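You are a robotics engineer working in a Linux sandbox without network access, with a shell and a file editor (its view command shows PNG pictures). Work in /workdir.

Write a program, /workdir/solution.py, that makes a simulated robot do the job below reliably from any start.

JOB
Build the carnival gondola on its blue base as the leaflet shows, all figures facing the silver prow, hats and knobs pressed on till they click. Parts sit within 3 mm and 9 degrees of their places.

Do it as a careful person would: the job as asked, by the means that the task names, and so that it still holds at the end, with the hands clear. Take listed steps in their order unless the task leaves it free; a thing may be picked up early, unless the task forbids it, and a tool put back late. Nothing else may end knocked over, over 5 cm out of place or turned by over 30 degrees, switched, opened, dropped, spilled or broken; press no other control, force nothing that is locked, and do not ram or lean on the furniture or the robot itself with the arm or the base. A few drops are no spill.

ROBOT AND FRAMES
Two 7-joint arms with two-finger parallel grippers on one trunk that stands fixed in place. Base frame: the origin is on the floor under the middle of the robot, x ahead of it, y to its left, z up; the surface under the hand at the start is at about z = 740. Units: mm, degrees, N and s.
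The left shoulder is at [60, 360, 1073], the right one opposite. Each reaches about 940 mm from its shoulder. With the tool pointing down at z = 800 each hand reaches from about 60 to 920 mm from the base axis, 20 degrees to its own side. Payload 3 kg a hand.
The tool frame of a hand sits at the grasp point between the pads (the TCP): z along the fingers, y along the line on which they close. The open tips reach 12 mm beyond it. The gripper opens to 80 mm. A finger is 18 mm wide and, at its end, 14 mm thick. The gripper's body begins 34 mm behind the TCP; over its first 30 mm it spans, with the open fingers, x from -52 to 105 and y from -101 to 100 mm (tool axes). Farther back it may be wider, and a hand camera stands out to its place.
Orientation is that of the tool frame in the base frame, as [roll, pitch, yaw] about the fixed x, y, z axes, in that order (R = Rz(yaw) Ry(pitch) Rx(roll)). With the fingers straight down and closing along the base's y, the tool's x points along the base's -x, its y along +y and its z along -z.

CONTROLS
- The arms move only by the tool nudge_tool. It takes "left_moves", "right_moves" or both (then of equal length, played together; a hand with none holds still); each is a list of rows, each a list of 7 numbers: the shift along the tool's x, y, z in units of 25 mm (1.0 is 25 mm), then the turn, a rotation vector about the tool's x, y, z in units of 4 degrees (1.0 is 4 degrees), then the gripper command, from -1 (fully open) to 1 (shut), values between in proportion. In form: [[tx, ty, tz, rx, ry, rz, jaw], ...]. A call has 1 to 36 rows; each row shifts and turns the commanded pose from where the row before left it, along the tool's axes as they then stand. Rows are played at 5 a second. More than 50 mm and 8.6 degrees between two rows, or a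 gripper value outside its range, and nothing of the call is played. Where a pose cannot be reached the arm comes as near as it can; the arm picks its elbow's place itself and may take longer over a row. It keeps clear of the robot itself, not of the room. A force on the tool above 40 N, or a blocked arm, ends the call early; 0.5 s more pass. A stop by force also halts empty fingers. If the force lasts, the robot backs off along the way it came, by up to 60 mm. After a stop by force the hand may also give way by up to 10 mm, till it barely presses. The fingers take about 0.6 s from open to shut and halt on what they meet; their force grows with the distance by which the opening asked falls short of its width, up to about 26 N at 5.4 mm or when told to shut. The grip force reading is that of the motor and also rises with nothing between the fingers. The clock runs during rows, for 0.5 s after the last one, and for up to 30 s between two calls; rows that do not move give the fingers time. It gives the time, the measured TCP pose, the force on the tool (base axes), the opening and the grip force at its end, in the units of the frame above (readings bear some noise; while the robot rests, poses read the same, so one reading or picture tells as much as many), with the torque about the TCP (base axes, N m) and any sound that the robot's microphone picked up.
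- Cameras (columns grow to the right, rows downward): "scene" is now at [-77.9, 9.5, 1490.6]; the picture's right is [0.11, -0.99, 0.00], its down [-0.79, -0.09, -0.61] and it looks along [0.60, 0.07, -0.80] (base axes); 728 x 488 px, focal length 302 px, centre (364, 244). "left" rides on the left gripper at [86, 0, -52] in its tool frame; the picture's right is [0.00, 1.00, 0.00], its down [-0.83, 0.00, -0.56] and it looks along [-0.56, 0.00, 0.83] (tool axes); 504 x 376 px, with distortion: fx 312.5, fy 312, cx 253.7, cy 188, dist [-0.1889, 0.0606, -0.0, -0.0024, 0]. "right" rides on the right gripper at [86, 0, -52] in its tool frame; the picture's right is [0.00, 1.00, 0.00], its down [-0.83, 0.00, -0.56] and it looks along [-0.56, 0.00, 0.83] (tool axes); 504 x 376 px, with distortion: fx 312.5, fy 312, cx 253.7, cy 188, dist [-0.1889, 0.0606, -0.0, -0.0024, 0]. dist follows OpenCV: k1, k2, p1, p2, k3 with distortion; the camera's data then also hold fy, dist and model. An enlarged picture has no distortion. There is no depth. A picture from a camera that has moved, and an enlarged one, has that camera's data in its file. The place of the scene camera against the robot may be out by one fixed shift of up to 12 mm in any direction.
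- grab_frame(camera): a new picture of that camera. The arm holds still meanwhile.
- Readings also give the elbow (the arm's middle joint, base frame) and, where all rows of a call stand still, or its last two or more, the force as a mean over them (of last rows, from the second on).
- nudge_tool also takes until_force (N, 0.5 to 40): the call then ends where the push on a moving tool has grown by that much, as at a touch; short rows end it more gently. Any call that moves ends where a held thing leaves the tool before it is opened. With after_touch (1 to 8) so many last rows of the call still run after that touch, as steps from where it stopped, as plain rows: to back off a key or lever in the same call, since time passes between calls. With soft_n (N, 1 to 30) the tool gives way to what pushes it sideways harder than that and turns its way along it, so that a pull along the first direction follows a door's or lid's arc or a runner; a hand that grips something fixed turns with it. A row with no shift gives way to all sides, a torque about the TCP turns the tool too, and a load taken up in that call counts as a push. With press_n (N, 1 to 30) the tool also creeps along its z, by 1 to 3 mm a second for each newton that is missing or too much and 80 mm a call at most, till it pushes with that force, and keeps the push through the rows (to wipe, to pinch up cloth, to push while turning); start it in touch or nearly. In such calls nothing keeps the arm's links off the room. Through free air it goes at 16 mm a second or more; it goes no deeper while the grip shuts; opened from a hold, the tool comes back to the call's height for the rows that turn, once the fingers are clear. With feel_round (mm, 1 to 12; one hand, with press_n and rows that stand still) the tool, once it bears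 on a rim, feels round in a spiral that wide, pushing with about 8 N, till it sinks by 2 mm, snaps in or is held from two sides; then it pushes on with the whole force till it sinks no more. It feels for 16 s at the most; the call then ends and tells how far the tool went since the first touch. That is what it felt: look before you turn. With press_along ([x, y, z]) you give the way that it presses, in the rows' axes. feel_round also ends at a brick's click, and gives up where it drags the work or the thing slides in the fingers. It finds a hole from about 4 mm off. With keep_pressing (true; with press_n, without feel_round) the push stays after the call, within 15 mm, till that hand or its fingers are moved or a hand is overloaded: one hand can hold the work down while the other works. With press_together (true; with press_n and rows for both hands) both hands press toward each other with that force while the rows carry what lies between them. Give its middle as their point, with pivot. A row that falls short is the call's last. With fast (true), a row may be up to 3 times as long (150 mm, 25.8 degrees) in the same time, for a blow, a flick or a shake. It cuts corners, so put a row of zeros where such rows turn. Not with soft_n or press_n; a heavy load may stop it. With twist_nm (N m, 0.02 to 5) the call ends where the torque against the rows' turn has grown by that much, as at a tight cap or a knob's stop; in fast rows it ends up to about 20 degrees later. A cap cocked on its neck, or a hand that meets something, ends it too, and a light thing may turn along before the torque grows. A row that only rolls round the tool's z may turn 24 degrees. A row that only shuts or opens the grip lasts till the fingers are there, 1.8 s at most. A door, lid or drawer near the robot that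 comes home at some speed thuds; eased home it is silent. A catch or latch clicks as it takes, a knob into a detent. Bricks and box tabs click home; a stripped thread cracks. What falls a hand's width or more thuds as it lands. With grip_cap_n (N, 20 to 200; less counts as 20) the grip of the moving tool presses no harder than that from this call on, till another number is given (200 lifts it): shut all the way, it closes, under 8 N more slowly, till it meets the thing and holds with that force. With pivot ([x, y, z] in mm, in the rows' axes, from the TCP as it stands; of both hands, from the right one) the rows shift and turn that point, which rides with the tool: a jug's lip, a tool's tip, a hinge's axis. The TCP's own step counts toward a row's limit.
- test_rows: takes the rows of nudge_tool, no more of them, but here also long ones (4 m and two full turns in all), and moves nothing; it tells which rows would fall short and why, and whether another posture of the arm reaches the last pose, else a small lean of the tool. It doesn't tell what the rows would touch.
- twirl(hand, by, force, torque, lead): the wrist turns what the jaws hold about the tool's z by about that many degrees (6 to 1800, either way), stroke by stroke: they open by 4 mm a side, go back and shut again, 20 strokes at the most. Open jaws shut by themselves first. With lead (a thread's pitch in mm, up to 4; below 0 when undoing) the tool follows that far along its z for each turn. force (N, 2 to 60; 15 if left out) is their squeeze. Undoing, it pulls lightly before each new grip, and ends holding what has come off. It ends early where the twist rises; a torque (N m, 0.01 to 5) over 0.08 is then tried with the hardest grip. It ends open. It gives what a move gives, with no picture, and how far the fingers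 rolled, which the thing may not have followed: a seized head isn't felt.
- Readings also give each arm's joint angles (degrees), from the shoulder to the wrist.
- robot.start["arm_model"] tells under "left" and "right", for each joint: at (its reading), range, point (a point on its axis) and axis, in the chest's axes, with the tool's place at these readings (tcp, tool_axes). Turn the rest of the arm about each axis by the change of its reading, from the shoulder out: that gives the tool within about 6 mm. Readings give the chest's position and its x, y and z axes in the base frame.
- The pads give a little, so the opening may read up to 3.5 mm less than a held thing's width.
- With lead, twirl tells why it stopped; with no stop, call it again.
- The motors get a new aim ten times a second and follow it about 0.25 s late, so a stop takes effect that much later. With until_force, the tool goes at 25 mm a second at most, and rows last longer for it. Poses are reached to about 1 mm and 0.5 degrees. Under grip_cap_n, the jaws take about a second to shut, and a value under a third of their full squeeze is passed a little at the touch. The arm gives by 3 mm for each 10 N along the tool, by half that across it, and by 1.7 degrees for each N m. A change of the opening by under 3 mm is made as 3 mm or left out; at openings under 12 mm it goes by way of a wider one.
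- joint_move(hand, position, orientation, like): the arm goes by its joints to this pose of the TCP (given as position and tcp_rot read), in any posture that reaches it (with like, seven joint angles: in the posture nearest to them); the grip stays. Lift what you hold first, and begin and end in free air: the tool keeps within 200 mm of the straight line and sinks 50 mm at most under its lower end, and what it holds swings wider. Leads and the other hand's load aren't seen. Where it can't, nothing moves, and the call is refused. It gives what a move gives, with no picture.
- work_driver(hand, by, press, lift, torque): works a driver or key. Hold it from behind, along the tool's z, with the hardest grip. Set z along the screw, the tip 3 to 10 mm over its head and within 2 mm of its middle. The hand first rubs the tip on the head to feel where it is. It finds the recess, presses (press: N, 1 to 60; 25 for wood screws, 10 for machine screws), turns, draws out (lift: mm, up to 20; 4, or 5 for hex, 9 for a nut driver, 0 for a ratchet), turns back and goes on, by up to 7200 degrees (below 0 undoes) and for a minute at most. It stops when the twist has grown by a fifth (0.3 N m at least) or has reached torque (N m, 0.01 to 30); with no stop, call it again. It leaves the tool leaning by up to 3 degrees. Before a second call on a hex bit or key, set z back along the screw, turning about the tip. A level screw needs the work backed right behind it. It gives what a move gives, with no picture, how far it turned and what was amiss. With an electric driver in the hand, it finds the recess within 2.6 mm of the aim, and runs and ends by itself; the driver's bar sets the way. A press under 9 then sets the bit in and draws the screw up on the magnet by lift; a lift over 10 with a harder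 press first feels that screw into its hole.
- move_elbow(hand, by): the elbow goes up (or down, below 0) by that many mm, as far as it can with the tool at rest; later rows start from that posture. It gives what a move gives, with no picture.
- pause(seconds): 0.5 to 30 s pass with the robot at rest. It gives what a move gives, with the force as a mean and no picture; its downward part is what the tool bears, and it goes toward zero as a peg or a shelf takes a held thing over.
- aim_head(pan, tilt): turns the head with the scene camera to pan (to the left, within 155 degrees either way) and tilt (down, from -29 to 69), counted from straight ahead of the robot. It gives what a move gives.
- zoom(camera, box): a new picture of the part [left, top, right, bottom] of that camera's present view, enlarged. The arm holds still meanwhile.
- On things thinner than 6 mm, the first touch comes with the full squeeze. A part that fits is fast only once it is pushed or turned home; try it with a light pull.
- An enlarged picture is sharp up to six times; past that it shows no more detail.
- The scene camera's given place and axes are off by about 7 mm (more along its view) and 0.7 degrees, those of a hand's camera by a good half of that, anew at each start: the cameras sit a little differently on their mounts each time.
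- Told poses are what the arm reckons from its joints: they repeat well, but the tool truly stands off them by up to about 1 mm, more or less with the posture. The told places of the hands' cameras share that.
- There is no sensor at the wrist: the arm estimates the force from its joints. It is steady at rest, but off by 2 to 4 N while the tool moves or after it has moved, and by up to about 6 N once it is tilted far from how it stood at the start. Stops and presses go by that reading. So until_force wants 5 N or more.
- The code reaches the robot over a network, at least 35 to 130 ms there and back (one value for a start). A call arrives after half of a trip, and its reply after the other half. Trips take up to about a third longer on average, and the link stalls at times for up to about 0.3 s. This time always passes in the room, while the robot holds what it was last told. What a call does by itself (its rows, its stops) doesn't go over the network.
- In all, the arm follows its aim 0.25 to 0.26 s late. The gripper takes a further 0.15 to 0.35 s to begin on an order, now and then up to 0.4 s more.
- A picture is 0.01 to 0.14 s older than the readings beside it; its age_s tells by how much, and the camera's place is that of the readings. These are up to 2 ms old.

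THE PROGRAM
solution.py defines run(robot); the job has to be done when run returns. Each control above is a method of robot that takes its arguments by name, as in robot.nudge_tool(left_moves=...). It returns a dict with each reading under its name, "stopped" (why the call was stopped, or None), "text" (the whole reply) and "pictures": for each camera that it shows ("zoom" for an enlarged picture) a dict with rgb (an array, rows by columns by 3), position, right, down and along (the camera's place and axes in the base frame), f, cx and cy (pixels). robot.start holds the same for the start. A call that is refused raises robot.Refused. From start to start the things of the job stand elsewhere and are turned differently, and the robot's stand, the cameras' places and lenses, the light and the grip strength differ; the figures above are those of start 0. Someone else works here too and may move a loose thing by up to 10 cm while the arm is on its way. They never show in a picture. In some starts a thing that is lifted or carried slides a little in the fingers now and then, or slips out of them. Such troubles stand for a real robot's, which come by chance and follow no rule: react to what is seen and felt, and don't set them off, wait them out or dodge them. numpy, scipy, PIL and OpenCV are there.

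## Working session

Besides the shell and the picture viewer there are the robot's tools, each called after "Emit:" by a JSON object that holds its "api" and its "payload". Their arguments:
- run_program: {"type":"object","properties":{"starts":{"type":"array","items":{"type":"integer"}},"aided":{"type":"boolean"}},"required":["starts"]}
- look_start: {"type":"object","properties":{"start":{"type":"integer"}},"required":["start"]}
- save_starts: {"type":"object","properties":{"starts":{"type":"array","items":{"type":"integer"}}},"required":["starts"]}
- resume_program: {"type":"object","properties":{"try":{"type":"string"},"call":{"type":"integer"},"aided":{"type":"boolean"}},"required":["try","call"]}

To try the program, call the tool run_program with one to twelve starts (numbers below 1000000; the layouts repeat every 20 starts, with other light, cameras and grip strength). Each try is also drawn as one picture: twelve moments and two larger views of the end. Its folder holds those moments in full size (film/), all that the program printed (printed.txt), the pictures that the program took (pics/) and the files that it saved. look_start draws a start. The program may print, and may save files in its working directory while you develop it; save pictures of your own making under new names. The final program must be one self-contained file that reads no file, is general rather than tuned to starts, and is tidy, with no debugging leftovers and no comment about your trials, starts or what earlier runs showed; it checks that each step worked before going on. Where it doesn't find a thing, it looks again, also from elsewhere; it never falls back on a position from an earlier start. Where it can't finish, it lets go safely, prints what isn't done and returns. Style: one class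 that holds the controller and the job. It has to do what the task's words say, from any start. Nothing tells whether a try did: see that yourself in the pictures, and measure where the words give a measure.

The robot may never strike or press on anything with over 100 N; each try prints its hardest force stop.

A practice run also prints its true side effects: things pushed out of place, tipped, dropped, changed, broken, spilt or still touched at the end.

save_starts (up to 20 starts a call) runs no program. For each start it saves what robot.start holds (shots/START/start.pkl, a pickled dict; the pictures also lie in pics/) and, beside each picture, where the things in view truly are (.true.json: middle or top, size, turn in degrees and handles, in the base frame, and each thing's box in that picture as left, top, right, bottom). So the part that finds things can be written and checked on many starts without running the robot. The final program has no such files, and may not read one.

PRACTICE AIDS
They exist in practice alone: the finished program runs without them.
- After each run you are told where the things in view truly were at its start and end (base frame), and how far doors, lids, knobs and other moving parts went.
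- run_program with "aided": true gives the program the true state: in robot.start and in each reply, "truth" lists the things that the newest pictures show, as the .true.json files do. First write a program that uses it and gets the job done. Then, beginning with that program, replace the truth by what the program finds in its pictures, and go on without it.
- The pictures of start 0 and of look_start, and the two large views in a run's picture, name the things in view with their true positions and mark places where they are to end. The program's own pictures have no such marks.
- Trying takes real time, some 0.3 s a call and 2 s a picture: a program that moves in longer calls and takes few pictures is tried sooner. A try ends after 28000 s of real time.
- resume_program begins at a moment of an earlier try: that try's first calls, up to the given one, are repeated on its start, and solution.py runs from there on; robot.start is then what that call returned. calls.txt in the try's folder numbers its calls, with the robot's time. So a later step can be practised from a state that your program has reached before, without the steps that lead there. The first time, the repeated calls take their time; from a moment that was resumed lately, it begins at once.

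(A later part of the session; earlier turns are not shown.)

```bash
cd /workdir && cat src/3b_search.py src/4_arm.py
```

```text
# ------------------------------------------------------------------------------------------ search

# The least and the most hue (degrees), saturation and value that each paint shows.
PAINTS = {
    "black": ((-180, 0.00, 0), (180, 0.30, 58)), "white": ((-180, 0.00, 80), (180, 0.22, 255)),
    "gold": ((32, 0.62, 60), (50, 1.00, 255)), "silver": ((-180, 0.00, 70), (180, 0.42, 255)),
    "red": ((-6, 0.55, 35), (10, 1.00, 255)), "bluish": ((-145, 0.30, 35), (-125, 1.00, 255)),
    "pink": ((-26, 0.48, 50), (-10, 0.75, 255)), "purple": ((-105, 0.38, 25), (-70, 0.85, 255)),
    "skin": ((20, 0.22, 90), (38, 0.45, 255)), "hair": ((0, 0.20, 20), (32, 0.55, 68)),
    "straw": ((39, 0.36, 90), (52, 0.58, 255)), "oak": ((28, 0.53, 50), (37, 0.75, 255)),
    "water": ((-164, 0.45, 50), (-148, 0.90, 255)), "reddish": ((-6, 0.25, 35), (10, 1.00, 255)),
    "bare": ((-180, 0.00, 45), (180, 0.38, 255)),
}
STRIPES = {"red stripes": "reddish", "blue stripes": "bluish"}


def paint_map(rgb, paint):
    """How well each pixel goes with a paint, from 0 to 1."""
    if paint in STRIPES:
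        return np.maximum(paint_map(rgb, STRIPES[paint]), 0.7 * paint_map(rgb, "white"))
    colours = cv2.cvtColor(rgb.astype(np.float32), cv2.COLOR_RGB2HSV)
    colours[..., 0] = (colours[..., 0] + 180) % 360 - 180
    colours -= colours.clip(*np.float32(PAINTS[paint]))
    return np.exp(-(colours ** 2 @ np.float32([6, 0.09, 18]) ** -2))


def paint_share(colours, paint):
    """How well colours go with a paint. Stripes have to show both their colours."""
    both = (STRIPES[paint], "white") if paint in STRIPES else ()
    return min([paint_map(colours, paint).mean()] + [5 * paint_map(colours, one).mean() for one in both])


def paints_of(body):
    return sorted(set(body.mesh.paints) & {*PAINTS, *STRIPES})


def paint_spots(view, body, count):
    """Pixels where the view should show the body's paints, and these paints."""
    shape, eye = body.mesh, view.camera[:3, 3]
    faces, spots = shape.skin_faces[:4 * count], shape.skin[:4 * count]
    facing = (shape.normals[faces] * unit(apply(inv(body.pose), eye) - spots)).sum(1) > 0.35
    keep = np.flatnonzero(facing & np.isin(shape.paints[faces], [*PAINTS, *STRIPES]))[:count]
    points = apply(body.pose, spots[keep])
    seen = in_picture(view, project(view, points)) & ~hidden(eye, points, scene_with(view.scene, body), 0.2)
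    return project(view, points[seen]), shape.paints[faces[keep[seen]]]


def shrunk(view, middle, radius, density):
    """The part of a view round a point, with no more than so many pixels for each mm."""
    factor = min(1.0, density / scale_at(view, middle))
    corners = project(view, middle + radius * np.array(list(itertools.product((-1, 1), repeat=3))))
    low = corners.min(0).clip(0, view.size - 12 / factor).clip(0).astype(int)
    high = np.maximum(corners.max(0), low + 12 / factor).astype(int)
    rgb = cv2.resize(view.rgb[low[1]:high[1], low[0]:high[0]], None, fx=factor, fy=factor, interpolation=cv2.INTER_AREA)
    eye = view.camera[:3, 3]
    near = [body for body in view.scene if body.pose is not None and np.linalg.norm(
        np.cross(middle_of(body) - eye, unit(middle - eye))) < body.mesh.radius + radius]
    return make_view(rgb, view.camera, view.f * factor, (view.centre - low + 0.5) * factor - 0.5, near)


def edge_maps(view):
    """How clear an edge there is at or beside each pixel, for eight directions."""
    tones, grain = tones_and_grain(view.packed)
    across, down = cv2.Sobel(tones, -1, 1, 0, scale=1 / 8), cv2.Sobel(tones, -1, 0, 1, scale=1 / 8)
    xx, xy, yy = (np.einsum("ijk,ijk->ij", a, b) for a, b in ((across, across), (across, down), (down, down)))
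    del across, down
    for double in np.arange(8, dtype=np.float32) * np.pi / 4:
        excess = (xx - yy) * np.cos(double) + 2 * xy * np.sin(double)
        strength = np.sqrt(np.abs(xx + yy + excess) / 2) - np.sqrt(np.abs(xx + yy - excess) / 2)
        strength = np.maximum(strength - 0.5 * grain, 0)
        yield strength / (strength + 0.04 * (tones[..., 0] + 24))


def best(scored):
    return max(scored, key=lambda entry: entry[0])


def grid(step, *reaches):
    """Offsets along the three axes, up to the reaches either way."""
    steps = [step * np.arange(-(reach // step), reach // step + 1) for reach in reaches]
    return np.stack(np.meshgrid(*steps), -1).reshape(-1, 3)


def density_for(body):
    """The pixels for each mm at which a body is searched for."""
    return max(20 / body.mesh.radius, 0.9 if body.mesh.radius < 100 else 0.35)


def seek(views, body, poses, offsets, density):
    """Shifts each pose by the offset with which the body best matches the views. Returns (score, pose), best first."""
    middles = np.array([apply(pose, body.mesh.middle) for pose in poses])
    middle = middles.mean(0)
    radius = body.mesh.radius + np.abs(middles - middle).max() + np.abs(offsets).max()
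    paints = paints_of(body)
    scores = np.zeros((len(poses), len(offsets)), np.float32)
    for view in views:
        view = shrunk(view, middle, radius, density)
        layers = np.array([*edge_maps(view), *(paint_map(view.rgb, paint) for paint in paints)], np.float32)
        moves = (project(view, middle + offsets) - project(view, middle)).round().astype(int)
        border = np.abs(moves).max()
        layers = np.pad(layers, [(0, 0), (border, border), (border, border)])
        strides = [1, layers.shape[2]]
        moves, move_of = np.unique(moves @ strides, return_inverse=True)

        def response(pixels, layer):
            cells = (pixels.round().astype(int) + border) @ strides + layer * layers[0].size
            return layers.take(cells[:, None] + moves).sum(0) / (len(cells) + 6)

        for k, pose in enumerate(poses):
            _, pixels, normals = outline(view, body_at(body, pose), 110)
            edges = response(pixels, np.round(np.arctan2(normals[:, 1], normals[:, 0]) * 8 / np.pi).astype(int) % 8)
            pixels, names = paint_spots(view, body_at(body, pose), 70)
            scores[k] += np.sqrt(edges * response(pixels, 8 + np.searchsorted(paints, names)))[move_of]
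    best = scores.max(1) / len(views)
    return [(best[k], shift(*offsets[scores[k].argmax()]) @ poses[k]) for k in np.argsort(-best)]


def edge_match(view, body):
    """The share of the body's edges that the view shows where they should be."""
    points, pixels, normals = outline(view, body, 500)
    if not len(points):
        return 0.0
    tolerance = max(1.0, 0.3 * np.median(scale_at(view, points)))
    offsets, clear = nearest_edges(view, pixels, normals, 1.5 * tolerance)
    return (clear * np.exp(-(offsets / tolerance) ** 2)).sum() / (len(points) + 10)


def colours_seen(view, body):
    """The colours that a view shows on a body, and the paints that the body has there."""
    pixels, names = paint_spots(view, body, 200)
    return view.rgb[tuple(pixels.round().astype(int).T[::-1])], names


def paint_match(view, body):
    """How well the view shows each of the body's paints where it should be."""
    colours, names = colours_seen(view, body)
    matches = [(0.01 + paint_share(colours[None, names == paint], paint)) ** np.mean(names == paint) for paint in set(names)]
    return np.prod(matches) * len(names) / (len(names) + 4)


def bareness(views, body):
    """How free of stripes a pole's foot is, which tells it from the top. It is 0.7 where no such foot is seen."""
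    feet = [colours[None, names == "bare"] for colours, names in (colours_seen(view, body) for view in views)]
    return np.hstack([[0.7] * 4] + [paint_map(foot, "bare")[0] for foot in feet if foot.size]).mean()


def likeness(views, part, pose):
    """How well the views show a body where it is thought to be; 1 is what is usual for it."""
    body = body_at(part, pose)
    return np.mean([edge_match(view, body) * paint_match(view, body) ** 0.4 for view in views]) / part.usual


def broadside(body, eye):
    """How large a body looks to an eye: 1 from its broadest side, little for a plate edge on."""
    spread = np.cov(body.mesh.skin[:200].T)
    sight = unit(apply(inv(body.pose), eye) - body.mesh.middle)
    return np.sqrt(np.linalg.eigvalsh(spread)[0] * sight @ np.linalg.solve(spread, sight))


def distinct(directions, degrees, symmetry):
    """Thins out directions in the frame of a part that looks the same after so many turns about z."""
    turns = np.array([turn(z=360 * k / symmetry)[:3, :3] for k in range(symmetry)])
    kept, taken = [], np.zeros((0, 3))
    for direction in directions:
        if np.all(taken @ direction < np.cos(np.radians(degrees))):
            kept.append(direction)
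            taken = np.r_[taken, turns @ direction]
    return kept


def resting_sides(part):
    """The directions in a part that can point down while it lies on a table."""
    hull, weight = ConvexHull(part.mesh.corners), part.mesh.skin.mean(0)
    normals, heights = hull.equations[:, :3], -hull.equations @ np.r_[weight, 1]
    feet = np.c_[weight + normals * heights[:, None], np.ones(len(heights))]
    stable = np.flatnonzero((feet @ hull.equations.T).max(1) < 0.05)
    return distinct([-UP, *normals[stable[np.argsort(heights[stable])]]], 50, part.symmetry)


def resting_poses(part, middle, side):
    """Poses about a middle with one side down, turned about the vertical in steps of a few pixels."""
    step = np.degrees(4.5 / (part.mesh.radius * density_for(part)))
    laid = frame(Rotation.align_vectors([-UP], [side])[0].as_matrix()) @ shift(*-part.mesh.middle)
    ways = np.arange(0, 360 / part.symmetry if abs(side[2]) > 0.999 else 360, step)
    return [shift(*middle) @ turn(z=way) @ laid for way in ways]


def spins(part, pose):
    """The poses in which a part looks the same."""
    return [pose @ turn(z=360 * k / part.symmetry) for k in range(part.symmetry)]


def offset_from(part, pose, goal):
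    """How far a part's pose is from a goal, in mm at its middle and in degrees."""
    middle = shift(*part.mesh.middle * ([1, 1, 1] if part.symmetry == 1 else UP))
    mm, degrees = min((gap(same @ middle, goal @ middle) for same in spins(part, pose)), key=lambda pair: pair[1])
    return mm, angle(pose[:3, 2], goal[:3, 2]) if part.symmetry == ROUND else degrees


def differing(part, ranked, count, degrees):
    """The first few of the ranked poses that lie some way apart or are turned by so much from each other."""
    kept = []
    for _, pose in ranked:
        if len(kept) < count and all(np.any(np.greater(offset_from(part, pose, other), (5, degrees))) for other in kept):
            kept.append(pose)
    return kept


def fitted(views, part, ranked, count):
    """Fits the first few of the ranked poses that differ. Returns (likeness, pose) for each."""
    found = []
    for pose in differing(part, ranked, count, 22):
        guess, own = body_at(part, pose), [copy.copy(view) for view in views]
        stands = [([view], STAND) for view in own if len(own) > 1]
        fit(own, [(guess, leeway(4, 12))], stands, reaches=np.geomspace(2.5 / density_for(part), 0.25, 9))
        found.append((likeness(own, part, guess.pose), guess.pose))
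    return found


def telling(views, part, pose):
    """Whether a match would mean something. Seen edge on, a part goes with any straight line."""
    return max(broadside(body_at(part, pose), view.camera[:3, 3]) for view in views) > 0.35


def seek_any_way(views, part, middle, reaches):
    """Ranks poses of a part that may lean in any way: the best of many attitudes are varied in ever finer steps."""
    density, centre = density_for(part), shift(*part.mesh.middle)

    def ranking(poses, step, reach, finer):
        poses = [pose for pose in poses if telling(views, part, pose)]
        return seek(views, part, poses, grid(step / density, *np.minimum(reaches, reach / density)), finer * density)

    count = 600 + int(2 * part.mesh.radius ** 2 / part.symmetry)
    ranked = ranking(shift(*middle) @ ATTITUDES[:count] @ inv(centre), 1.15, np.inf, 1.15)
    for count, degrees, finer in ((40, 8, 1.3), (12, 4, 1.6)):
        turns = [centre @ turn(*vector) @ inv(centre) for vector in degrees * grid(1, 1, 1, 1)]
        poses = [pose @ more for pose in differing(part, ranked, count, 2 * degrees) for more in turns]
        ranked = ranking(poses, 1 / finer, 3.1 / finer, finer)
    return ranked


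def above_ground(part, pose, ground):
    """The share of a part that is not sunk in a relief; what plugs into a hole does not count."""
    points = apply(pose, part.mesh.skin[part.mesh.skin[:, 2] >= part.depth * (part.name in HOLDERS)])
    return np.mean(points[:, 2] > height_at(ground, points) - 1.8)


def landed(part, pose, ground):
    """The pose set right on a relief, if it is so near to it that the part must rest there."""
    depth = sunk(ground, [pose], np.r_[part.mesh.corners, part.mesh.skin])[0]
    return shift(z=depth * (abs(depth) < 4)) @ pose


def spun(views, part, pose):
    """Likenesses and poses for the turns of a part about its own axis that go best with the views."""
    fine = density_for(part)
    poses = [pose @ turn(z=way) for way in range(0, 360 // part.symmetry, 6) if part.symmetry != ROUND]
    return fitted(views, part, seek(views, part, poses, grid(0.6 / fine, *[0.7 / fine] * 3), 2 * fine), 3) if poses else []


def end_over_end(part, pose):
    middle = shift(*part.mesh.middle)
    return pose @ middle @ turn(x=180) @ inv(middle)


def encloses(body, point):
    """Whether a point lies well inside a body that has no large hollows."""
    return (ConvexHull(apply(body.pose, body.mesh.corners)).equations @ np.r_[point, 1]).max() < -3


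def recognise(views, part, reach, ground):
    """The likeness and the pose of a part that is within reach of where it is thought to be, however it lies."""
    middle, fine = middle_of(part), density_for(part)
    coarse = [shrunk(view, middle, part.mesh.radius + reach, fine) for view in views]
    found = []

    def keep(scored):
        """Of poses that match alike, the one that explains more edges is worth more."""
        for score, pose in scored:
            score *= above_ground(part, pose, ground) ** 3
            edges = sum(len(outline(view, body_at(part, pose), 2000)[0]) for view in coarse)
            found.append((score * edges ** 0.4 * bareness(views, body_at(part, pose)) ** 2, score, pose))

    def try_out(poses, count):
        keep(fitted(views, part, seek(views, part, poses, grid(1.2 / fine, reach, reach, reach), fine), count))

    try_out([part.pose], 1)
    for side in resting_sides(part):
        try_out(resting_poses(part, middle, side), 2)
        if best(found)[1] > CLEARLY + 0.1:
            break
    if best(found)[1] < CLEARLY:
        keep(fitted(views, part, seek_any_way(views, part, middle, [reach] * 3), 4))
    try_out([end_over_end(part, best(found)[2])], 1)
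    keep(spun(views, part, best(found)[2]))
    _, score, pose = best(found)
    return score, landed(part, pose, ground)


def silhouette(view, *bodies):
    mask = np.zeros(view.size[::-1], np.uint8)
    for body in bodies:
        triangles = apply(body.pose, body.mesh.corners)[body.mesh.faces]
        ahead = apply(inv(view.camera), triangles)[..., 2].min(1) > 30
        for triangle in project(view, triangles[ahead]):
            cv2.fillConvexPoly(mask, triangle.round().astype(np.int32), 1)
    return mask


def sightings(view, part, free, ground):
    """The places round which the free pixels of a view have most of a part's paints and of edges."""
    names, amounts = np.unique(part.mesh.paints[part.mesh.skin_faces], return_counts=True)
    blur = 0.3 * part.mesh.radius * scale_at(view, on_level(view, view.size / 2, TABLE))

    def share(layer):
        return cv2.GaussianBlur(np.float32(layer * free), (0, 0), blur)

    signs = share(functools.reduce(np.maximum, edge_maps(view)) ** 2)
    for name, amount in zip(names, amounts / amounts.sum()):
        if name in paints_of(part):
            signs *= (0.02 + share(paint_map(view.rgb, STRIPES.get(name, name)))) ** amount
    for _ in range(5):
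        _, strength, _, pixel = cv2.minMaxLoc(signs)
        cv2.circle(signs, pixel, int(3.5 * blur), 0, -1)
        if strength > 0.002:
            place = on_level(view, pixel, TABLE + 25)
            yield apply(grounded(view, place + circle(6, -10), ground), place)


def grounded(view, points, ground):
    """The shift along the line of sight after which the points rest on a relief."""
    moves = np.arange(-90, 80)[:, None] * unit(points.mean(0) - view.camera[:3, 3])
    clouds = points + moves[:, None]
    return shift(*moves[np.argmax(np.mean(clouds[..., 2] < height_at(ground, clouds) + 1, 1) > 0.15)])


def resting_at(view, part, place, ground, leaning):
    """The likeness and the pose of a part that lies, or maybe leans, about where a view shows a place."""
    views, reaches = [Record(**{**vars(view), "scene": []})], (4 + 0.45 * part.mesh.radius) * (1 - UP)
    poses = [pose for side in resting_sides(part) for pose in resting_poses(part, place, side) if telling(views, part, pose)]
    found = fitted(views, part, seek(views, part, poses, grid(1 / density_for(part), *reaches), density_for(part)), 3)
    if leaning and best(found)[0] < CLEARLY:
        found += fitted(views, part, seek_any_way(views, part, place, reaches), 4)
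    score, pose = best((score * telling(views, part, pose), pose) for score, pose in found)
    return score, grounded(view, apply(pose, part.mesh.skin[:200]), ground) @ pose


def blue_slab(view):
    """The pose of the blue patch that is most like the base in size, but for a half turn."""
    mask = cv2.morphologyEx(np.uint8(paint_map(view.rgb, "water") > 0.4), cv2.MORPH_CLOSE, np.ones((3, 3)))
    slabs = [cv2.minAreaRect(on_level(view, pixels[:, 0], TABLE + 27)[:, :2].astype(np.float32))
             for pixels in cv2.findContours(mask, cv2.RETR_EXTERNAL, cv2.CHAIN_APPROX_SIMPLE)[0]]
    slabs = [(abs(max(size) - 350) + abs(min(size) - 130), *centre, way + 90 * (size[0] < size[1]))
             for centre, size, way in slabs]
    misfit, x, y, way = min(slabs, default=(np.inf, 0, 0, 0))
    return shift(x, y, TABLE + 27) @ turn(z=way) if misfit < 70 else None


TABLE = 740.0
ATTITUDES = np.array([frame(rotation) for rotation in Rotation.random(4000, 0).as_matrix()])
STAND = leeway(0.9, 0.1)
CLEARLY, FAIRLY, FAINTLY = 0.8, 0.6, 0.42

# -------------------------------------------------------------------------------------------- arms
# These functions take many poses, or many rows of joint angles, at once.

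DOWN = np.diag([-1.0, 1.0, -1.0, 1.0])
MOUNT = frame(np.array([[0, 1, 0], [-0.8271, 0, -0.56205], [-0.56205, 0, 0.8271]]).T, (86.4, 0, -52.1))


def make_arm(model, chest):
    axes = unit(model["axis"]) @ chest[:3, :3].T
    skews = np.cross(np.eye(3), axes[:, None])
    tool = chest @ frame(Rotation.from_matrix(np.transpose(model["tool_axes"])).as_matrix(), model["tcp"])
    return Record(zero=np.radians(model["at"]), limits=np.radians(model["range"]), axes=axes, skews=skews,
                  squares=skews @ skews, points=apply(chest, model["point"]), tool=tool)


def times(matrices, vectors):
    return (matrices @ vectors[..., None])[..., 0]


def forward(arm, joints):
    """The tool's poses, and a point on each joint's axis with its direction."""
    change = (joints - arm.zero)[..., None, None]
    links = np.tile(np.eye(4), (len(joints), 7, 1, 1))
    links[..., :3, :3] += np.sin(change) * arm.skews + (1 - np.cos(change)) * arm.squares
    links[..., :3, 3] = arm.points - times(links[..., :3, :3], arm.points)
    for k in range(1, 7):
        links[:, k] = links[:, k - 1] @ links[:, k]
    turns = links[..., :3, :3]
    return links[:, 6] @ arm.tool, times(turns, arm.points) + links[..., :3, 3], times(turns, arm.axes)


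def strain(arm, joints):
    """How far each joint is from where it is at ease: upper arm unrolled, all well inside their ranges."""
    low, high = arm.limits.T
    return 4 * (joints - np.clip(joints, low + 0.4, high - 0.4)) + joints * [0, 0, 1, 0, 0.15, 0, 0]


def postures(arm, poses, joints=None):
    """Joint angles that reach the poses with the elbow up, and how awkward they are (infinite if out of reach)."""
    poses = np.asarray(poses)
    low, high = arm.limits.T + [[0.1], [-0.1]]
    low[3] = np.radians(36)

    def miss(tools):
        turns = Rotation.from_matrix(poses[:, :3, :3] @ tools[:, :3, :3].swapaxes(1, 2)).as_rotvec()
        return np.c_[(poses[:, :3, 3] - tools[:, :3, 3]) / 300, turns]

    ease = 0.3 if joints is None else 0.0
    if joints is None:
        wrists = poses[:, :3, 3] - 200 * poses[:, :3, 2] - arm.points[0]
        joints = np.tile([0, 0.2, 0, 2.0, 0, 0.95, -0.8], (len(poses), 1))
        joints[:, 0] = np.arctan2(wrists[:, 1], wrists[:, 0]) * np.sign(arm.axes[0, 2])
        tools, _, axes = forward(arm, joints)
        joints[:, 6] += (miss(tools)[:, 3:] * axes[:, 6]).sum(1)
    for step in range(28):
        joints = np.clip(joints, low, high)
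        tools, points, axes = forward(arm, joints)
        error = miss(tools)
        slopes = np.concatenate([np.cross(axes, tools[:, None, :3, 3] - points) / 300, axes], 2)
        change = -strain(arm, joints) * ease * (step < 18)
        rest = error - times(slopes.swapaxes(1, 2), change)
        change += (slopes @ np.linalg.solve(slopes.swapaxes(1, 2) @ slopes + 1e-3 * np.eye(6), rest[..., None]))[..., 0]
        joints = joints + change / np.maximum(1.0, np.abs(change).max(1, keepdims=True) / 0.5)
    awkward = (strain(arm, joints) ** 2).sum(1) + 0.04 * (joints[:, 6] - arm.limits[6].mean()) ** 2
    awkward += 6 * np.maximum(1.0 - joints[:, 3], 0) ** 2 + 2 * np.maximum(0.3 - joints[:, 5], 0) ** 2
    centres, radii = arm_balls(arm, joints)
    from_other_foot = (np.linalg.norm(centres[..., :2] - arm.points[0, :2] * [1, -1], axis=2) - radii).min(1)
    possible = (np.abs(error).max(1) < 2e-3) & (np.abs(joints[:, 2]) < 1.1) & (from_other_foot > 155)
    return joints, np.where(possible, awkward, np.inf)


def headroom(arm, pose, joints):
    """How far an arm can lift its tool straight up from a pose."""
    rises = np.arange(0, 500, 10)
    _, awkward = postures(arm, [shift(z=rise + 10) @ pose for rise in rises], np.tile(joints, (len(rises), 1)))
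    return rises[np.argmax(np.r_[np.isinf(awkward[:-1]), True])]


def crossing(arm, ends, seeds, level, stride):
    """A way between two poses whose steps keep to a level if they can: their poses and postures, and all postures passed."""
    (first, last), _ = postures(arm, ends, np.array(seeds))
    length = max(gap(*ends)[0], 90 * np.abs(last - first).max())
    count = 1 + max(int(length / stride), 2 * (ends[:, 2, 3].min() < level - 1))
    seeds = np.linspace(first, last, count + 1)
    poses = forward(arm, seeds)[0]
    straight = poses.copy()
    straight[:, :3, 3] = np.maximum(np.linspace(*ends[:, :3, 3], count + 1), [-np.inf, -np.inf, level])
    poses[[0, -1]] = straight[[0, -1]] = ends
    joints, awkward = postures(arm, straight, seeds)
    reached = np.isfinite(awkward)
    poses[reached], seeds[reached] = straight[reached], joints[reached]
    return poses, seeds, np.vstack([np.linspace(a, b, 3 + int(length / count / 18)) for a, b in zip(seeds, seeds[1:])])


def arm_balls(arm, joints):
    """Centres and radii of balls that enclose the arm and, last of all, the hand."""
    tools, points, axes = forward(arm, joints)
    shoulder, upper, elbow, wrist, flange = points[:, [0, 2, 3, 4, 6]].swapaxes(0, 1)
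    back, outward, up = np.sign(arm.points[0, 1]) * axes[:, 4:].swapaxes(0, 1)
    balls = [(shoulder, 100), ((shoulder + upper) / 2, 80), (upper, 90), (elbow, 105), (wrist + 270 * back, 70),
             (wrist + 180 * back - 15 * outward, 75), (wrist + 90 * back - 65 * outward, 65), (wrist, 60),
             (wrist - 75 * outward, 65), (flange + 150 * up, 58), (flange + 95 * up, 60)]
    for x, y, z, radius in ((0, 40, -130, 58), (0, -40, -130, 58), (0, 0, -65, 58), (0, 68, -67, 50),
                            (0, -68, -67, 50), (85, 0, -66, 32), (0, 36, -12, 36), (0, -36, -12, 36)):
        balls.append((tools[:, :3] @ [x, y, z, 1.0], radius))
    return np.stack([centre for centre, _ in balls], 1), np.array([radius for _, radius in balls])


def arm_gaps(arm, joints, other_arm, other_joints, with_hands=True):
    """The room that each posture leaves to the other arm; that between the two hands may be left out."""
    centres, radii = arm_balls(arm, joints)
    others, other_radii = arm_balls(other_arm, np.atleast_2d(other_joints))
    gaps = np.linalg.norm(centres[:, :, None] - others[:, None], axis=3) - radii[:, None] - other_radii
    if not with_hands:
        gaps[:, 11:, 11:] = np.inf
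    return gaps.min((1, 2))


def behind_arm(arm, joints, eye, point):
    """Whether an arm, its hand left out, stands between an eye and a point."""
    (centres,), radii = arm_balls(arm, joints[None])
    return np.any(np.linalg.norm(np.linspace(eye, point, 20)[:, None] - centres[:11], axis=2) < radii[:11])


# --------------------------------------------------------------------------------------- clearance
# A relief gives the height of things over each square mm of the table. What lies above it is clear,
# and so is the way straight up from there.

RELIEF_CORNER, RELIEF_SIZE = np.array([0, -800]), np.array([1200, 1600])


def relief_patch(body):
    """The corner and the heights of the relief of one body."""
    triangles = apply(body.pose, body.mesh.corners)[body.mesh.faces]
    normals = body.mesh.normals @ body.pose[:3, :3].T
    corner = np.floor(triangles[..., :2].min((0, 1))).astype(int) - 32
    heights = np.zeros(np.ceil(triangles[..., :2].max((0, 1))).astype(int) + 33 - corner, np.float32)
    for triangle, normal in zip(triangles - [*corner, 0], normals):
        if normal[2] > 0.02:
            cells = np.round(triangle[:, :2]).astype(np.int32)
            low, high = cells.min(0), cells.max(0) + 1
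            inside = cv2.fillConvexPoly(np.zeros(high - low, np.uint8), (cells - low)[:, ::-1], 1)
            x, y = np.ogrid[low[0]:high[0], low[1]:high[1]]
            z = (normal @ triangle[0] - normal[0] * x - normal[1] * y) / normal[2]
            window = heights[low[0]:high[0], low[1]:high[1]]
            window[:] = np.maximum(window, inside * z.clip(triangle[:, 2].min(), triangle[:, 2].max()))
    return corner, heights


def relief(bodies, margin, floor):
    """The relief of the bodies over a floor, each widened by a margin."""
    heights = np.full(RELIEF_SIZE, floor, np.float32)
    disc = (np.hypot(*np.mgrid[-margin:margin + 1, -margin:margin + 1]) < margin + 0.3).astype(np.uint8)
    for body in bodies:
        if getattr(body, "patch_pose", None) is not body.pose:
            body.patch_corner, bare = relief_patch(body)
            body.patch_pose, body.patches = body.pose, {0: bare}
        if margin not in body.patches:
            body.patches[margin] = cv2.dilate(body.patches[0], disc)
        patch, start = body.patches[margin], body.patch_corner - RELIEF_CORNER
        low, high = np.maximum(start, 0), np.minimum(start + patch.shape, RELIEF_SIZE)
        if np.all(high > low):
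            window = heights[tuple(map(slice, low, high))]
            np.maximum(window, patch[tuple(map(slice, low - start, high - start))], out=window)
    return heights


def height_at(heights, points):
    x, y = (np.clip((points[..., k] - (RELIEF_CORNER[k] - 0.5)).astype(np.int32), 0, RELIEF_SIZE[k] - 1) for k in (0, 1))
    return heights[x, y]


def sunk(heights, poses, points):
    """How deep the points, taken to each of the poses, dip into a relief; below 0 they are clear by so much."""
    clouds = (apply(pose, points) for pose in poses)
    return np.array([(height_at(heights, cloud) - cloud[:, 2]).max() for cloud in clouds])


def arm_sunk(heights, arm, joints):
    centres, radii = arm_balls(arm, joints)
    spokes = np.r_[circle(0.8, -0.6, sides=8), [-UP]]
    cloud = centres[:, 3:11, None] + radii[3:11, None, None] * spokes
    return (height_at(heights, cloud) - cloud[..., 2]).max((1, 2))


def probes(shape, spacing):
    """Points along the sharp edges of a mesh and over its faces."""
    edges = shape.corners[shape.edges[shape.sharp]]
    along = [np.linspace(a, b, 2 + int(np.linalg.norm(b - a) / spacing)) for a, b in edges]
    return np.unique(np.vstack([shape.skin, shape.corners, *along]).round(1), axis=0)


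def finger_poses(width):
    return [turn(z=side) @ shift(y=width / 2) for side in (0, 180)]


@functools.lru_cache
def finger_probes(width):
    return np.vstack([apply(pose, FINGER_PROBES) for pose in finger_poses(width)])


def fingers_apart(one, other):
    """Whether the fingertips of two hands that both hold a part keep out of each other's way."""
    x, y, z = np.abs(apply(shift(z=-3) @ one.hold @ inv(other.hold), finger_probes(other.grip.width)[::3])).T
    return not np.any((x < 12) & (z < 12) & (y > one.grip.width / 2 - 3) & (y < one.grip.width / 2 + 25))


def hands_gap(one, other):
    """The least room between two hands that both hold a part, while either of them opens and draws back."""
    def cloud(plan, spares, backs):
        points = np.vstack([PALM_PROBES, *(finger_probes(plan.grip.width + spare) for spare in spares)])
        return np.vstack([apply(inv(plan.hold) @ shift(z=-back), points) for back in backs])

    trees = [(KDTree(cloud(staying, [0], [0])), leaving) for staying, leaving in ((one, other), (other, one))]
    return min(tree.query(cloud(leaving, (0, SPARE), (0, 10, 25)), distance_upper_bound=16)[0].min() for tree, leaving in trees)


SPARE = 16
FINGER_PROBES, PALM_PROBES = probes(FINGER, 2.5), probes(PALM, 7)
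```

```bash
cd /workdir && sed -n 1,480p src/6_job.py
```

```text
# --------------------------------------------------------------------------------------------- job


class GondolaBuilder:
    def __init__(self, robot):
        self.robot, self.reading = robot, robot.start
        pictures = robot.start["pictures"]
        chest = frame(np.transpose(robot.start["chest axes"]), robot.start["chest position"])
        self.hands = [Record(name=name, arm=make_arm(robot.start["arm_model"][name], chest), lens=pictures[name],
                             mount=MOUNT, jaw=80.0, load=None, hold=None, tried=[]) for name in ("left", "right")]
        for hand, other in zip(self.hands, self.hands[::-1]):
            hand.aim, hand.other = self.tool(hand), other
        self.head = Record(name="scene", lens=pictures["scene"], camera=told_camera(pictures["scene"]))
        self.table = TABLE
        self.settled, self.current, self.last_seen, self.random = True, None, None, np.random.default_rng(0)
        self.parts = kit()
        self.base, self.board, self.leaflet, self.surroundings = (
            Record(name=name, mesh=mesh(shell, 20), pose=None, done=False)
            for name, shell in (("base", base_shell()), ("board", board_shell()), ("leaflet", leaflet_shell()),
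                                ("surroundings", surroundings_shell())))
        named = {thing.name: thing for thing in [self.base, *self.parts]}
        for part in self.parts:
            part.parent = named[part.parent]

    # readings

    def tool(self, hand):
        rotation = Rotation.from_euler("xyz", self.reading[hand.name + "_tcp_rot"], degrees=True)
        return frame(rotation.as_matrix(), self.reading[hand.name + "_position"])

    def joints(self, hand):
        return np.radians(self.reading[hand.name + "_joint angles"])

    def width(self, hand):
        return self.reading[hand.name + "_width"]

    def gripper(self, hand):
        """The bodies of the two fingers and of the palm."""
        shapes = [(FINGER, pose) for pose in finger_poses(self.width(hand))] + [(PALM, np.eye(4))]
        return [Record(name=(hand.name, k), mesh=shape, pose=self.tool(hand) @ pose) for k, (shape, pose) in enumerate(shapes)]

    def riders(self, carrier):
        """The parts that have been put on a thing, and those on them."""
        children = [part for part in self.parts if part.parent is carrier and part.done]
        return children + [rider for child in children for rider in self.riders(child)]

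    def place_riders(self, carrier):
        for rider in self.riders(carrier):
            rider.pose = rider.parent.pose @ rider.seat

    def things(self, *left_out):
        """All that is known to stand on the table."""
        carried = [thing for hand in self.hands if hand.load for thing in (hand.load, *self.riders(hand.load))]
        names = [thing.name for thing in (*left_out, *carried)]
        return [thing for thing in (self.base, self.board, self.leaflet, *self.parts)
                if thing.pose is not None and thing.name not in names]

    # moves

    def note(self, reading):
        self.reading, self.settled = reading, False
        if self.current and any(sound in reading["text"] for sound in ("snap", "click")):
            self.current.clicked = True
        for hand in self.hands:
            part = hand.load
            if part:
                part.pose = self.tool(hand) @ hand.hold
                self.place_riders(part)
                if self.width(hand) < 1.5:
                    hand.load = None
                    self.forget(part)
                    raise RuntimeError(f"the {part.name} slipped out of the fingers")

    def forget(self, part):
        if self.last_seen is None:
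            self.last_seen = middle_of(part)
        part.pose, part.measured = None, False

    def glide(self, hand, *legs, **options):
        """Moves the tool along straight legs, each a goal and the mm for a row. Tells whether it got there."""
        poses = [hand.aim]
        for goal, mm in legs:
            poses += line(poses[-1], goal, mm, min(mm, 6))
        for first in range(0, len(poses) - 1, 36):
            stretch = poses[first:first + 37]
            rows = [[*(inv(a) @ b)[:3, 3] / 25, *np.degrees(turn_between(a, b)) / 4, 1 - hand.jaw / 40]
                    for a, b in zip(stretch, stretch[1:])]
            self.reading = self.robot.nudge_tool(**{hand.name + "_moves": np.array(rows).tolist()}, **options)
            stopped = self.reading["stopped"]
            hand.aim = self.tool(hand) if stopped else stretch[-1]
            self.note(self.reading)
            if stopped:
                return False
        return True

    def set_jaw(self, hand, width):
        if hand.jaw != min(width, 80.0):
            hand.jaw = min(width, 80.0)
            self.glide(hand, (hand.aim, 1), (hand.aim, 1))

    def route(self, hand, goal):
        """The lowest clear way across to a place over the goal: its poses, their postures and how it crowds the other arm."""
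        arm, start = hand.arm, hand.aim
        heights = relief(self.things() + [self.surroundings] * (self.surroundings.pose is not None), 20, self.table + 52)
        points = np.vstack([PALM_PROBES[::5], finger_probes(self.width(hand))[::8]])
        if hand.load:
            points = np.vstack([points, apply(hand.hold, hand.load.mesh.skin[:500])])
        (end,), (awkward,) = postures(arm, [goal])
        if np.isinf(awkward):
            return None
        for most in (headroom(arm, start, self.joints(hand)), np.inf):
            level, limits = min(start[2, 3], goal[2, 3]), (most, headroom(arm, goal, end))
            while level < self.table + 500:
                ends = np.array([shift(z=np.clip(level - pose[2, 3], 0, limit)) @ pose for pose, limit in zip((start, goal), limits)])
                poses, joints, passed = crossing(arm, ends, [self.joints(hand), end], level, 120 if hand.load else 320)
                short = 18 + max(sunk(heights, forward(arm, passed)[0], points).max(), arm_sunk(heights, arm, passed).max())
                if short <= 0:
                    room = arm_gaps(arm, passed, hand.other.arm, self.joints(hand.other))
                    return Record(poses=poses, joints=joints, goal=goal, crowded=max(min(room[0] - 5, 10) - room.min(), 0))
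                level += max(short, 10)
        return None

    def swing(self, hand, pose, joints):
        """Moves the arm to a pose by its joints, or in a straight line if the robot finds no way for that."""
        angles = Rotation.from_matrix(pose[:3, :3]).as_euler("xyz", degrees=True)
        try:
            self.reading = self.robot.joint_move(hand=hand.name, position=pose[:3, 3].tolist(), orientation=angles.tolist(),
                                                 like=np.degrees(joints).tolist())
        except self.robot.Refused:
            self.glide(hand, (pose, 20))
        else:
            hand.aim = self.tool(hand) if self.reading["stopped"] else pose
            self.note(self.reading)
        if self.reading["stopped"] or gap(self.tool(hand), pose)[0] > 12:
            raise RuntimeError(self.reading["stopped"] or "the arm fell short")

    def follow(self, hand, route):
        """Takes the hand up as far as needed, across by its joints, and down to the goal."""
        if not route:
            raise RuntimeError("no clear way")
        if route.poses[0][2, 3] > hand.aim[2, 3] + 1:
            self.glide(hand, (route.poses[0], 15 if hand.load else 30))
        for pose, joints in zip(route.poses[1:], route.joints[1:]):
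            self.swing(hand, pose, joints)
        if hand.aim[2, 3] > route.goal[2, 3] + 0.1 and not self.glide(hand, (route.goal, 12)):
            raise RuntimeError(self.reading["stopped"])

    def travel(self, hand, goal):
        route = self.route(hand, goal)
        if route and route.crowded and not hand.other.load:
            self.park(hand.other)
            route = self.route(hand, goal)
        self.follow(hand, route)

    def resting_place(self, hand):
        return shift(240, np.sign(hand.arm.points[0, 1]) * 660, self.table + 340) @ DOWN

    def park(self, hand):
        """Takes a hand aside. If the other one is in its way and can get out better, that one goes first."""
        if gap(hand.aim, self.resting_place(hand))[0] < 5:
            return
        route = self.route(hand, self.resting_place(hand))
        if route and route.crowded and not hand.other.load:
            other_route = self.route(hand.other, self.resting_place(hand.other))
            if other_route and other_route.crowded < route.crowded:
                self.follow(hand.other, other_route)
        self.follow(hand, route)

    # pictures

    def camera(self, eye):
        return eye.camera if eye is self.head else self.tool(eye) @ eye.mount

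    def lens_pixels(self, eye, points):
        """Where points are in the plain picture of a camera."""
        local = apply(inv(self.camera(eye)), points)
        flat = np.clip(local[:, :2] / np.maximum(local[:, 2:], 1), -1.3, 1.3)
        k1, k2 = eye.lens.get("dist", (0, 0))[:2]
        square = (flat ** 2).sum(1, keepdims=True)
        return flat * (1 + k1 * square + k2 * square ** 2) * eye.lens["f"] + [eye.lens["cx"], eye.lens["cy"]]

    def picture(self, eye, points, enlarged=1.0):
        """A view of the points by the head or a hand, joined from several pictures if one is not enlarged enough."""
        if not self.settled:
            self.note(self.robot.pause(seconds=0.6))
            self.settled = True
        size = np.array(eye.lens["rgb"].shape[1::-1])
        pixels = self.lens_pixels(eye, points).clip(0, size)
        low, high = pixels.min(0), pixels.max(0)
        box = np.ceil(size * np.clip(((high - low + 4) / size).max(), 1 / 6, 1 / enlarged))
        counts = np.where(enlarged > 1, 1 + np.ceil((high - low - box).clip(0) / (0.9 * box)), 1).astype(int)
        tiles = []
        for cell in np.ndindex(*counts):
            corner = (low + high - box) / 2 + 0.9 * box * (cell - (counts - 1) / 2)
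            corner = corner.round().clip(0, size - box)
            reply = self.robot.zoom(camera=eye.name, box=np.r_[corner, corner + box].astype(int).tolist())
            tiles.append(reply["pictures"]["zoom"])
        f = tiles[0]["f"]
        starts = np.array([[-tile["cx"] * f / tile["f"], -tile["cy"] * f / tile["f"]] for tile in tiles])
        whole = np.max([start + size * f / tile["f"] for start, tile in zip(starts, tiles)], 0) - starts.min(0)
        rgb = np.zeros((*whole.round().astype(int)[::-1], 3), np.uint8)
        for start, tile in zip(starts - starts.min(0), tiles):
            factor = f / tile["f"]
            cv2.warpAffine(np.asarray(tile["rgb"], np.uint8), np.c_[factor * np.eye(2), start + (factor - 1) / 2],
                           rgb.shape[1::-1], rgb, borderMode=cv2.BORDER_TRANSPARENT)
        grippers = {hand.name: self.gripper(hand) for hand in self.hands}
        scene = [self.base, self.board, self.leaflet, *self.parts, *grippers["left"], *grippers["right"]]
        return make_view(rgb, self.camera(eye), f, -starts.min(0) - 0.5, scene, eye=eye, grippers=grippers)

    def viewpoints(self, hand, target, rises, distances):
        """Clear poses from which the hand's camera looks down on the target at these angles, with their costs."""
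        sight = hand.mount @ turn(x=-8)
        poses = np.array([shift(*target) @ turn(z=way) @ DOWN @ turn(y=rise - 48) @ shift(*-apply(sight, [0, 0, distance]))
                          for way in range(0, 360, 15) for rise in rises for distance in distances])
        joints, costs = postures(hand.arm, poses)
        heights = relief(self.things() + [self.surroundings], 20, self.table + 52)
        costs[np.maximum(sunk(heights, poses, np.r_[PALM_PROBES[::5], finger_probes(80)[::8]]),
                         arm_sunk(heights, hand.arm, joints)) > -22] = np.inf
        room = arm_gaps(hand.arm, joints, hand.other.arm, self.joints(hand.other))
        costs += np.where(room < 25, np.inf if hand.other.load else 1.0, 0) + 0.1 * np.abs(joints - self.joints(hand)).max(1)
        return [(cost + repeats(hand, pose), pose) for cost, pose in zip(costs, poses) if np.isfinite(cost)]

    def take_stand(self, hands, target, rises, distances, drawback):
        """Takes one of the hands to where its camera has the least drawback, and returns that hand."""
        stands = [(cost + drawback((pose @ hand.mount)[:3, 3]), hand, pose)
                  for hand in hands for cost, pose in self.viewpoints(hand, target, rises, distances)]
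        for _, hand, pose in sorted(stands, key=lambda stand: stand[0])[:25]:
            route = self.route(hand, pose)
            if route and not (route.crowded and hand.other.load):
                hand.tried.append(pose)
                self.travel(hand, pose)
                self.set_jaw(hand, 80)
                return hand
        raise RuntimeError("no place to look from")

    # getting ready

    def calibrate(self, hand):
        """Finds where the camera sits on the hand from pictures of the fingers."""
        def finger_views(width, groups, margin):
            self.set_jaw(hand, width)
            fingers = self.gripper(hand)
            return [self.picture(hand, np.vstack([around(fingers[k], margin) for k in group])) for group in groups]

        def adjust(views, slack, reaches):
            fit(views, [], [(views, slack)], lambda view: view.grippers[hand.name][:2], reaches)
            hand.mount = inv(self.tool(hand)) @ views[0].camera

        view, = finger_views(30, [(0, 1)], 14)
        shell = sum((placed(pose, finger_shell()) for pose in finger_poses(self.width(hand))), [])
        view.scene, tool, axes = [], self.tool(hand), view.camera[:3, :3]
        poses = [shift(*depth * axes[:, 2]) @ tool for depth in range(-18, 19, 3)]
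        _, pose = seek([view], Record(name="fingers", mesh=mesh(shell)), poses, grid(0.7, 18, 18, 0) @ axes.T, 1.5)[0]
        view.camera = tool @ inv(pose) @ view.camera
        adjust([view], leeway(3, 0.2), (2, 1.5, 1, 0.6, 0.4))
        views = finger_views(4, [(0, 1)], 1) + finger_views(42, [(0,), (1,)], 1) + finger_views(80, [(0,), (1,)], 1)
        adjust(views, leeway(2, 0.5), (1, 0.7, 0.5, 0.3, 0.2, 0.15, 0.15))
        return np.mean([max(edge_match(view, finger) for finger in view.grippers[hand.name][:2]) for view in views])

    def find_base(self):
        """Finds the base with the head, if need be with the arms out of the way and the head turned."""
        for pan in (0, 30, -30, None):
            view = self.picture(self.head, [[x, y, self.table] for x in (250, 1000) for y in (-450, 450)])
            pose = blue_slab(view)
            if pose is not None:
                break
            if pan is None:
                raise RuntimeError("the base is not to be seen")
            for hand in self.hands:
                self.park(hand)
            self.note(self.robot.aim_head(pan=pan, tilt=52))
            self.head.camera = told_camera(self.robot.grab_frame(camera="scene")["pictures"]["scene"])
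        both = Record(name="base", mesh=BASE_ON_BOARD)
        sight = unit(pose[:3, 3] - view.camera[:3, 3])
        poses = [shift(*depth * sight) @ pose @ turn(z=way + more)
                 for depth in range(-40, 41, 10) for way in (0, 180) for more in range(-3, 4)]
        guesses = [body_at(both, pose) for _, pose in seek([view], both, poses, grid(3, 24, 24, 0), 0.3)[:3]]
        for guess in guesses:
            fit([view], [(guess, leeway(10, [1, 1, 3]))], reaches=np.geomspace(8, 2, 8))
        view.base = max(guesses, key=lambda guess: edge_match(view, guess)).pose
        self.set_base(view.base)
        return view

    def set_base(self, pose):
        self.base.pose = self.board.pose = self.surroundings.pose = shift(*pose[:3, 3]) @ turn(z=np.degrees(np.arctan2(pose[1, 0], pose[0, 0])))

    def view_base(self, hand):
        """Calibrates the camera of a hand over the base and returns its view of it."""
        side = np.sign(hand.arm.points[0, 1])
        self.park(hand.other)
        for x, y in ((-20, 90), (-110, 60), (-70, 180)):
            self.travel(hand, shift(*self.base.pose[:3, 3] + [x, side * y, 260]) @ turn(z=-90 * side) @ DOWN @ turn(y=30))
            hand.mount = MOUNT
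            match = self.calibrate(hand)
            print("calib", match)  #D
            if match > 0.4:
                return self.picture(hand, around(self.base, 20))
        raise RuntimeError(f"the {hand.name} camera does not show the fingers as it should")

    def measure_base(self, views):
        guess = Record(name="base", mesh=BASE_ON_BOARD, pose=self.base.pose)
        for view in views:
            view.scene = view.grippers[view.eye.name] + self.parts
        poses = [shift(z=z) @ guess.pose @ turn(z=way) for z in range(-24, 25, 8) for way in (-1.5, 0, 1.5)]
        _, guess.pose = seek(views, guess, poses, grid(2, 30, 30, 4), 0.5)[0]
        fit(views, [(guess, leeway(5, [0.02, 0.02, 1]))], [([view], STAND) for view in views], reaches=np.geomspace(6, 1, 10))
        print("   base", pv(guess.pose), np.array([edge_match(view, guess) for view in views]))  #D
        if min(edge_match(view, guess) for view in views) < 0.35:
            raise RuntimeError("the base is not clearly to be seen")
        return guess.pose

    def get_ready(self):
        """Measures the base with both hands, and by it where the head's camera stands."""
        overview = self.find_base()
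        self.set_base(self.measure_base([self.view_base(hand) for hand in self.hands]))
        self.table = self.base.pose[2, 3] - 26.8
        overview.camera = self.base.pose @ inv(overview.base) @ overview.camera
        fit([overview], [], [([overview], leeway(12, 1))], lambda view: [self.base, self.board], np.geomspace(8, 2, 6))
        self.head.camera, self.base.done = overview.camera, True

    # finding the parts

    def find_leaflet(self):
        view = self.picture(self.head, apply(self.base.pose, [(x, y, z) for x in (-350, 350) for y, z in ((120, -27), (420, 260))]))
        poses = [self.base.pose @ shift(0, 200, -27) @ turn(z=way) for way in range(60, 121, 2)]
        _, self.leaflet.pose = seek([view], self.leaflet, poses, grid(3, 200, 100, 0) @ self.base.pose[:3, :3].T, 0.25)[0]
        fit([view], [(self.leaflet, leeway([8, 8, 0.1], [0.02, 0.02, 2]))], reaches=np.geomspace(10, 2, 6))

    def ground(self, part):
        return relief([thing for thing in self.things(part) if thing.name in ("board", "base", "hull")], 0, self.table)

    def free_areas(self, view):
        """The pixels of a view that show nothing known: first on the table, then in the hull."""
        x, y, _ = apply(inv(self.base.pose), on_level(view, 4 * np.indices(view.size // 4).T, self.table + 15)).T
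        table = cv2.resize(np.uint8((x > -580) & (x < 440) & (y > -290) & (y < 330)).T, view.rgb.shape[1::-1])
        hulls = [thing for thing in self.things() if thing.name == "hull"]
        others = self.things(self.base, self.board, *hulls) + [body for hand in self.hands for body in self.gripper(hand)]
        known = silhouette(view, *others) | (paint_map(view.rgb, "water") > 0.5)
        for body in [self.board, *hulls]:
            known[tuple(outline(view, body, 20000)[1].round().astype(int).T[::-1])] = 1
        known, hull = (cv2.dilate(mask, np.ones((5, 5))) for mask in (known, silhouette(view, *hulls)))
        return table > (known | hull), hull > known

    def candidates(self, view, part):
        """Likenesses and poses of what could be the part in a view, the likeliest places first."""
        eye, view = view.eye, shrunk(view, on_level(view, view.size / 2, self.table), 600, 1.4)
        places = [self.base.pose @ shift(*HOLDERS[part.name], -12)] if part.name in HOLDERS else []
        if part.parent.done and part.views:
            places.append(part.parent.pose @ part.seat)
        for pose in places:
            yield from fitted([view], part, seek([view], part, [pose], grid(1, 5, 5, 0), density_for(part)), 1)
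        for free in self.free_areas(view):
            for place in sightings(view, part, free, self.ground(part)):
                reach = 8 + 1.4 * part.mesh.radius
                close = view if eye is self.head else self.picture(eye, place + circle(reach, 0))
                yield resting_at(close, part, place, self.ground(part), eye is not self.head)

    def spot(self, view, parts):
        """Looks all over a view for those of the parts whose places are not known, the large ones first."""
        for part in sorted(parts, key=lambda part: -part.mesh.radius):
            if part.pose is None:
                found = [(FAINTLY - 0.06 * (view.eye is self.head), None)]
                for score, pose in self.candidates(view, part):
                    if all(np.linalg.norm(apply(pose, part.mesh.middle) - miss) > 15 for _, miss, _, _ in part.misses):
                        found.append((score, pose))
                    if found[-1][0] > (CLEARLY + FAIRLY) / 2:
                        break
                print("   spot", part.name, np.array([score for score, _ in found[1:]]))  #D
                part.pose = best(found)[1]

    def blocked(self, eye, points, *left_out):
        """The share of the points that things on the table or a loaded hand hide from the eye."""
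        loaded = [hand for hand in self.hands if hand.load]
        if any(behind_arm(hand.arm, self.joints(hand), eye, points.mean(0)) for hand in loaded):
            return 1.0
        return hidden(eye, points, self.things(*left_out) + [body for hand in loaded for body in self.gripper(hand)]).mean()

    def mistaken(self, part, pose):
        """Whether what was taken for a part in this pose is a piece of another, which is at least as large."""
        others = [other for other in self.parts if (other.measured or other.done) and other.mesh.radius >= part.mesh.radius
                  and other.name not in ("hull", "seat", part.name, part.parent.name)]
        return any(encloses(other, apply(pose, part.mesh.middle)) for other in others)

    def inspect(self, parts):
        """Measures parts from two or three sides with the cameras on the hands."""
        def drawback(part, eye):
            middle = middle_of(part)
            points = apply(part.pose, part.mesh.skin[part.mesh.skin[:, 2] > part.depth][:32]) + circle(5, 3, sides=32)
            sameness = sum(max(0, 1 - angle(eye - middle, view.camera[:3, 3] - middle) / 50) for view in part.views)
            return 5 * self.blocked(eye, points, part) + 4 * sameness + 8 * max(0, 0.4 - broadside(part, eye))

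        def unusual(sight):
            return ((angle(sight, UP) - 37) / 22) ** 4 + (np.linalg.norm(sight) - 280) / 50

        def in_sight(hand, part):
            eye, pixels = self.camera(hand)[:3, 3], self.lens_pixels(hand, around(part, 12))
            return (np.linalg.norm(middle_of(part) - eye) < 380 and drawback(part, eye) < 1
                    and np.all((pixels > 0) & (pixels < np.array(hand.lens["rgb"].shape[1::-1]) * [1, 0.68])))

        for part in parts:
            part.views = []
        for part in sorted(parts, key=lambda part: -part.mesh.radius):
            for count in (2, 3):
                while len(part.views) < count:
                    hand = self.take_stand(self.hands, middle_of(part), (30, 45, 62, 78), (280, 380),
                                           lambda eye: drawback(part, eye) + unusual(eye - middle_of(part)))
                    for other in parts:
                        if other is part or (len(other.views) < 2 and in_sight(hand, other)):
                            other.views.append(self.picture(hand, around(other, 14), 1.8))
                score, pose = recognise(part.views, part, 20, self.ground(part))
                print("   inspect", part.name, count, round(score, 2), pv(pose), "mistaken" * self.mistaken(part, pose))  #D
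                score *= not self.mistaken(part, pose)
                if score > CLEARLY:
                    break
            if score > FAIRLY:
                part.pose, part.measured = pose, True
            else:
                part.misses.append((score, middle_of(part), pose, part.views))
                self.forget(part)
        for part in self.parts:
            if part.measured and not part.done and self.mistaken(part, part.pose):
                self.forget(part)

    def overviews(self):
        """Views of the table: twice that of the head, then from the hands, beginning where a part was last seen."""
        for hand in self.hands:
            self.park(hand)
        if self.leaflet.pose is None:
            self.find_leaflet()
        corners = [(x, y, z) for x in (-540, 440) for y, z in ((-280, -27), (230, 20))]
        yield from 2 * [self.picture(self.head, apply(self.base.pose, corners), 4.5)]
        spots = apply(self.base.pose, [(x, y, -16) for x in (-360, -140, 80, 300) for y in (-140, 60)])
        first = spots[0] if self.last_seen is None else np.r_[self.last_seen[:2], spots[0, 2]]
        for target in sorted([first, first, *spots], key=lambda spot: np.linalg.norm(spot - first)):
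            sight = [*self.random.normal(0, 0.3, 2), 1]
            hand = self.take_stand(self.hands, target, (65, 80), (340,), lambda eye: angle(eye - target, sight) / 10)
            yield self.picture(hand, target + oblong(280, 280, 0), 1.8)

    def locate(self, parts):
        """Measures the parts, searching the table for those that are not where they were thought to be.

        If the search shows a part nowhere clearly, it is taken to be where it was seen best."""
        for part in parts:
            part.misses = []
        overviews = self.overviews()
        while True:
            self.inspect([part for part in parts if part.pose is not None and not part.measured])
            lost = [part for part in parts if not part.measured]
            view = lost and next(overviews, None)
            if not view:
                break
            self.spot(view, lost)
        for part in lost:
            part.searches += 1
            if not part.misses or best(part.misses)[0] < FAINTLY:
                raise RuntimeError(f"the {part.name} is not to be seen")
            _, _, part.pose, part.views = best(part.misses)
            part.measured = True
        self.last_seen = None

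    # choosing a grip

    def reliefs(self, *left_out):
        things = self.things(*left_out) + [self.surroundings]
        return {margin: relief(things, margin, self.table) for margin in (1, 2, 4, 7, 12, 20)}

    def room(self, tool, grip, reliefs, inner=None):
        """The cost, the tool's pose and the opening with which a hand has room for a grip, or None.

        With inner, the reliefs without the part that is to be gripped, the tool may be set higher."""
        slack = grip.slack if inner else 0
        least = max(0, 1 + sunk((inner or reliefs)[1], [tool], finger_probes(grip.width + 3))[0])
        for cramp, spare, margin, palm_margin in OPENINGS if least <= slack else ():
            rise = max(least, 1 + sunk(reliefs[margin], [tool], finger_probes(grip.width + spare))[0],
                       palm_margin / 2 + 2 + sunk(reliefs[palm_margin], [tool], PALM_PROBES)[0])
            if rise <= slack and grip.width + spare <= 80:
                return Record(cost=cramp + rise / 10, tool=shift(z=rise) @ tool, opening=grip.width + spare)
        return None

    def effort(self, hand, tools, reliefs):
```

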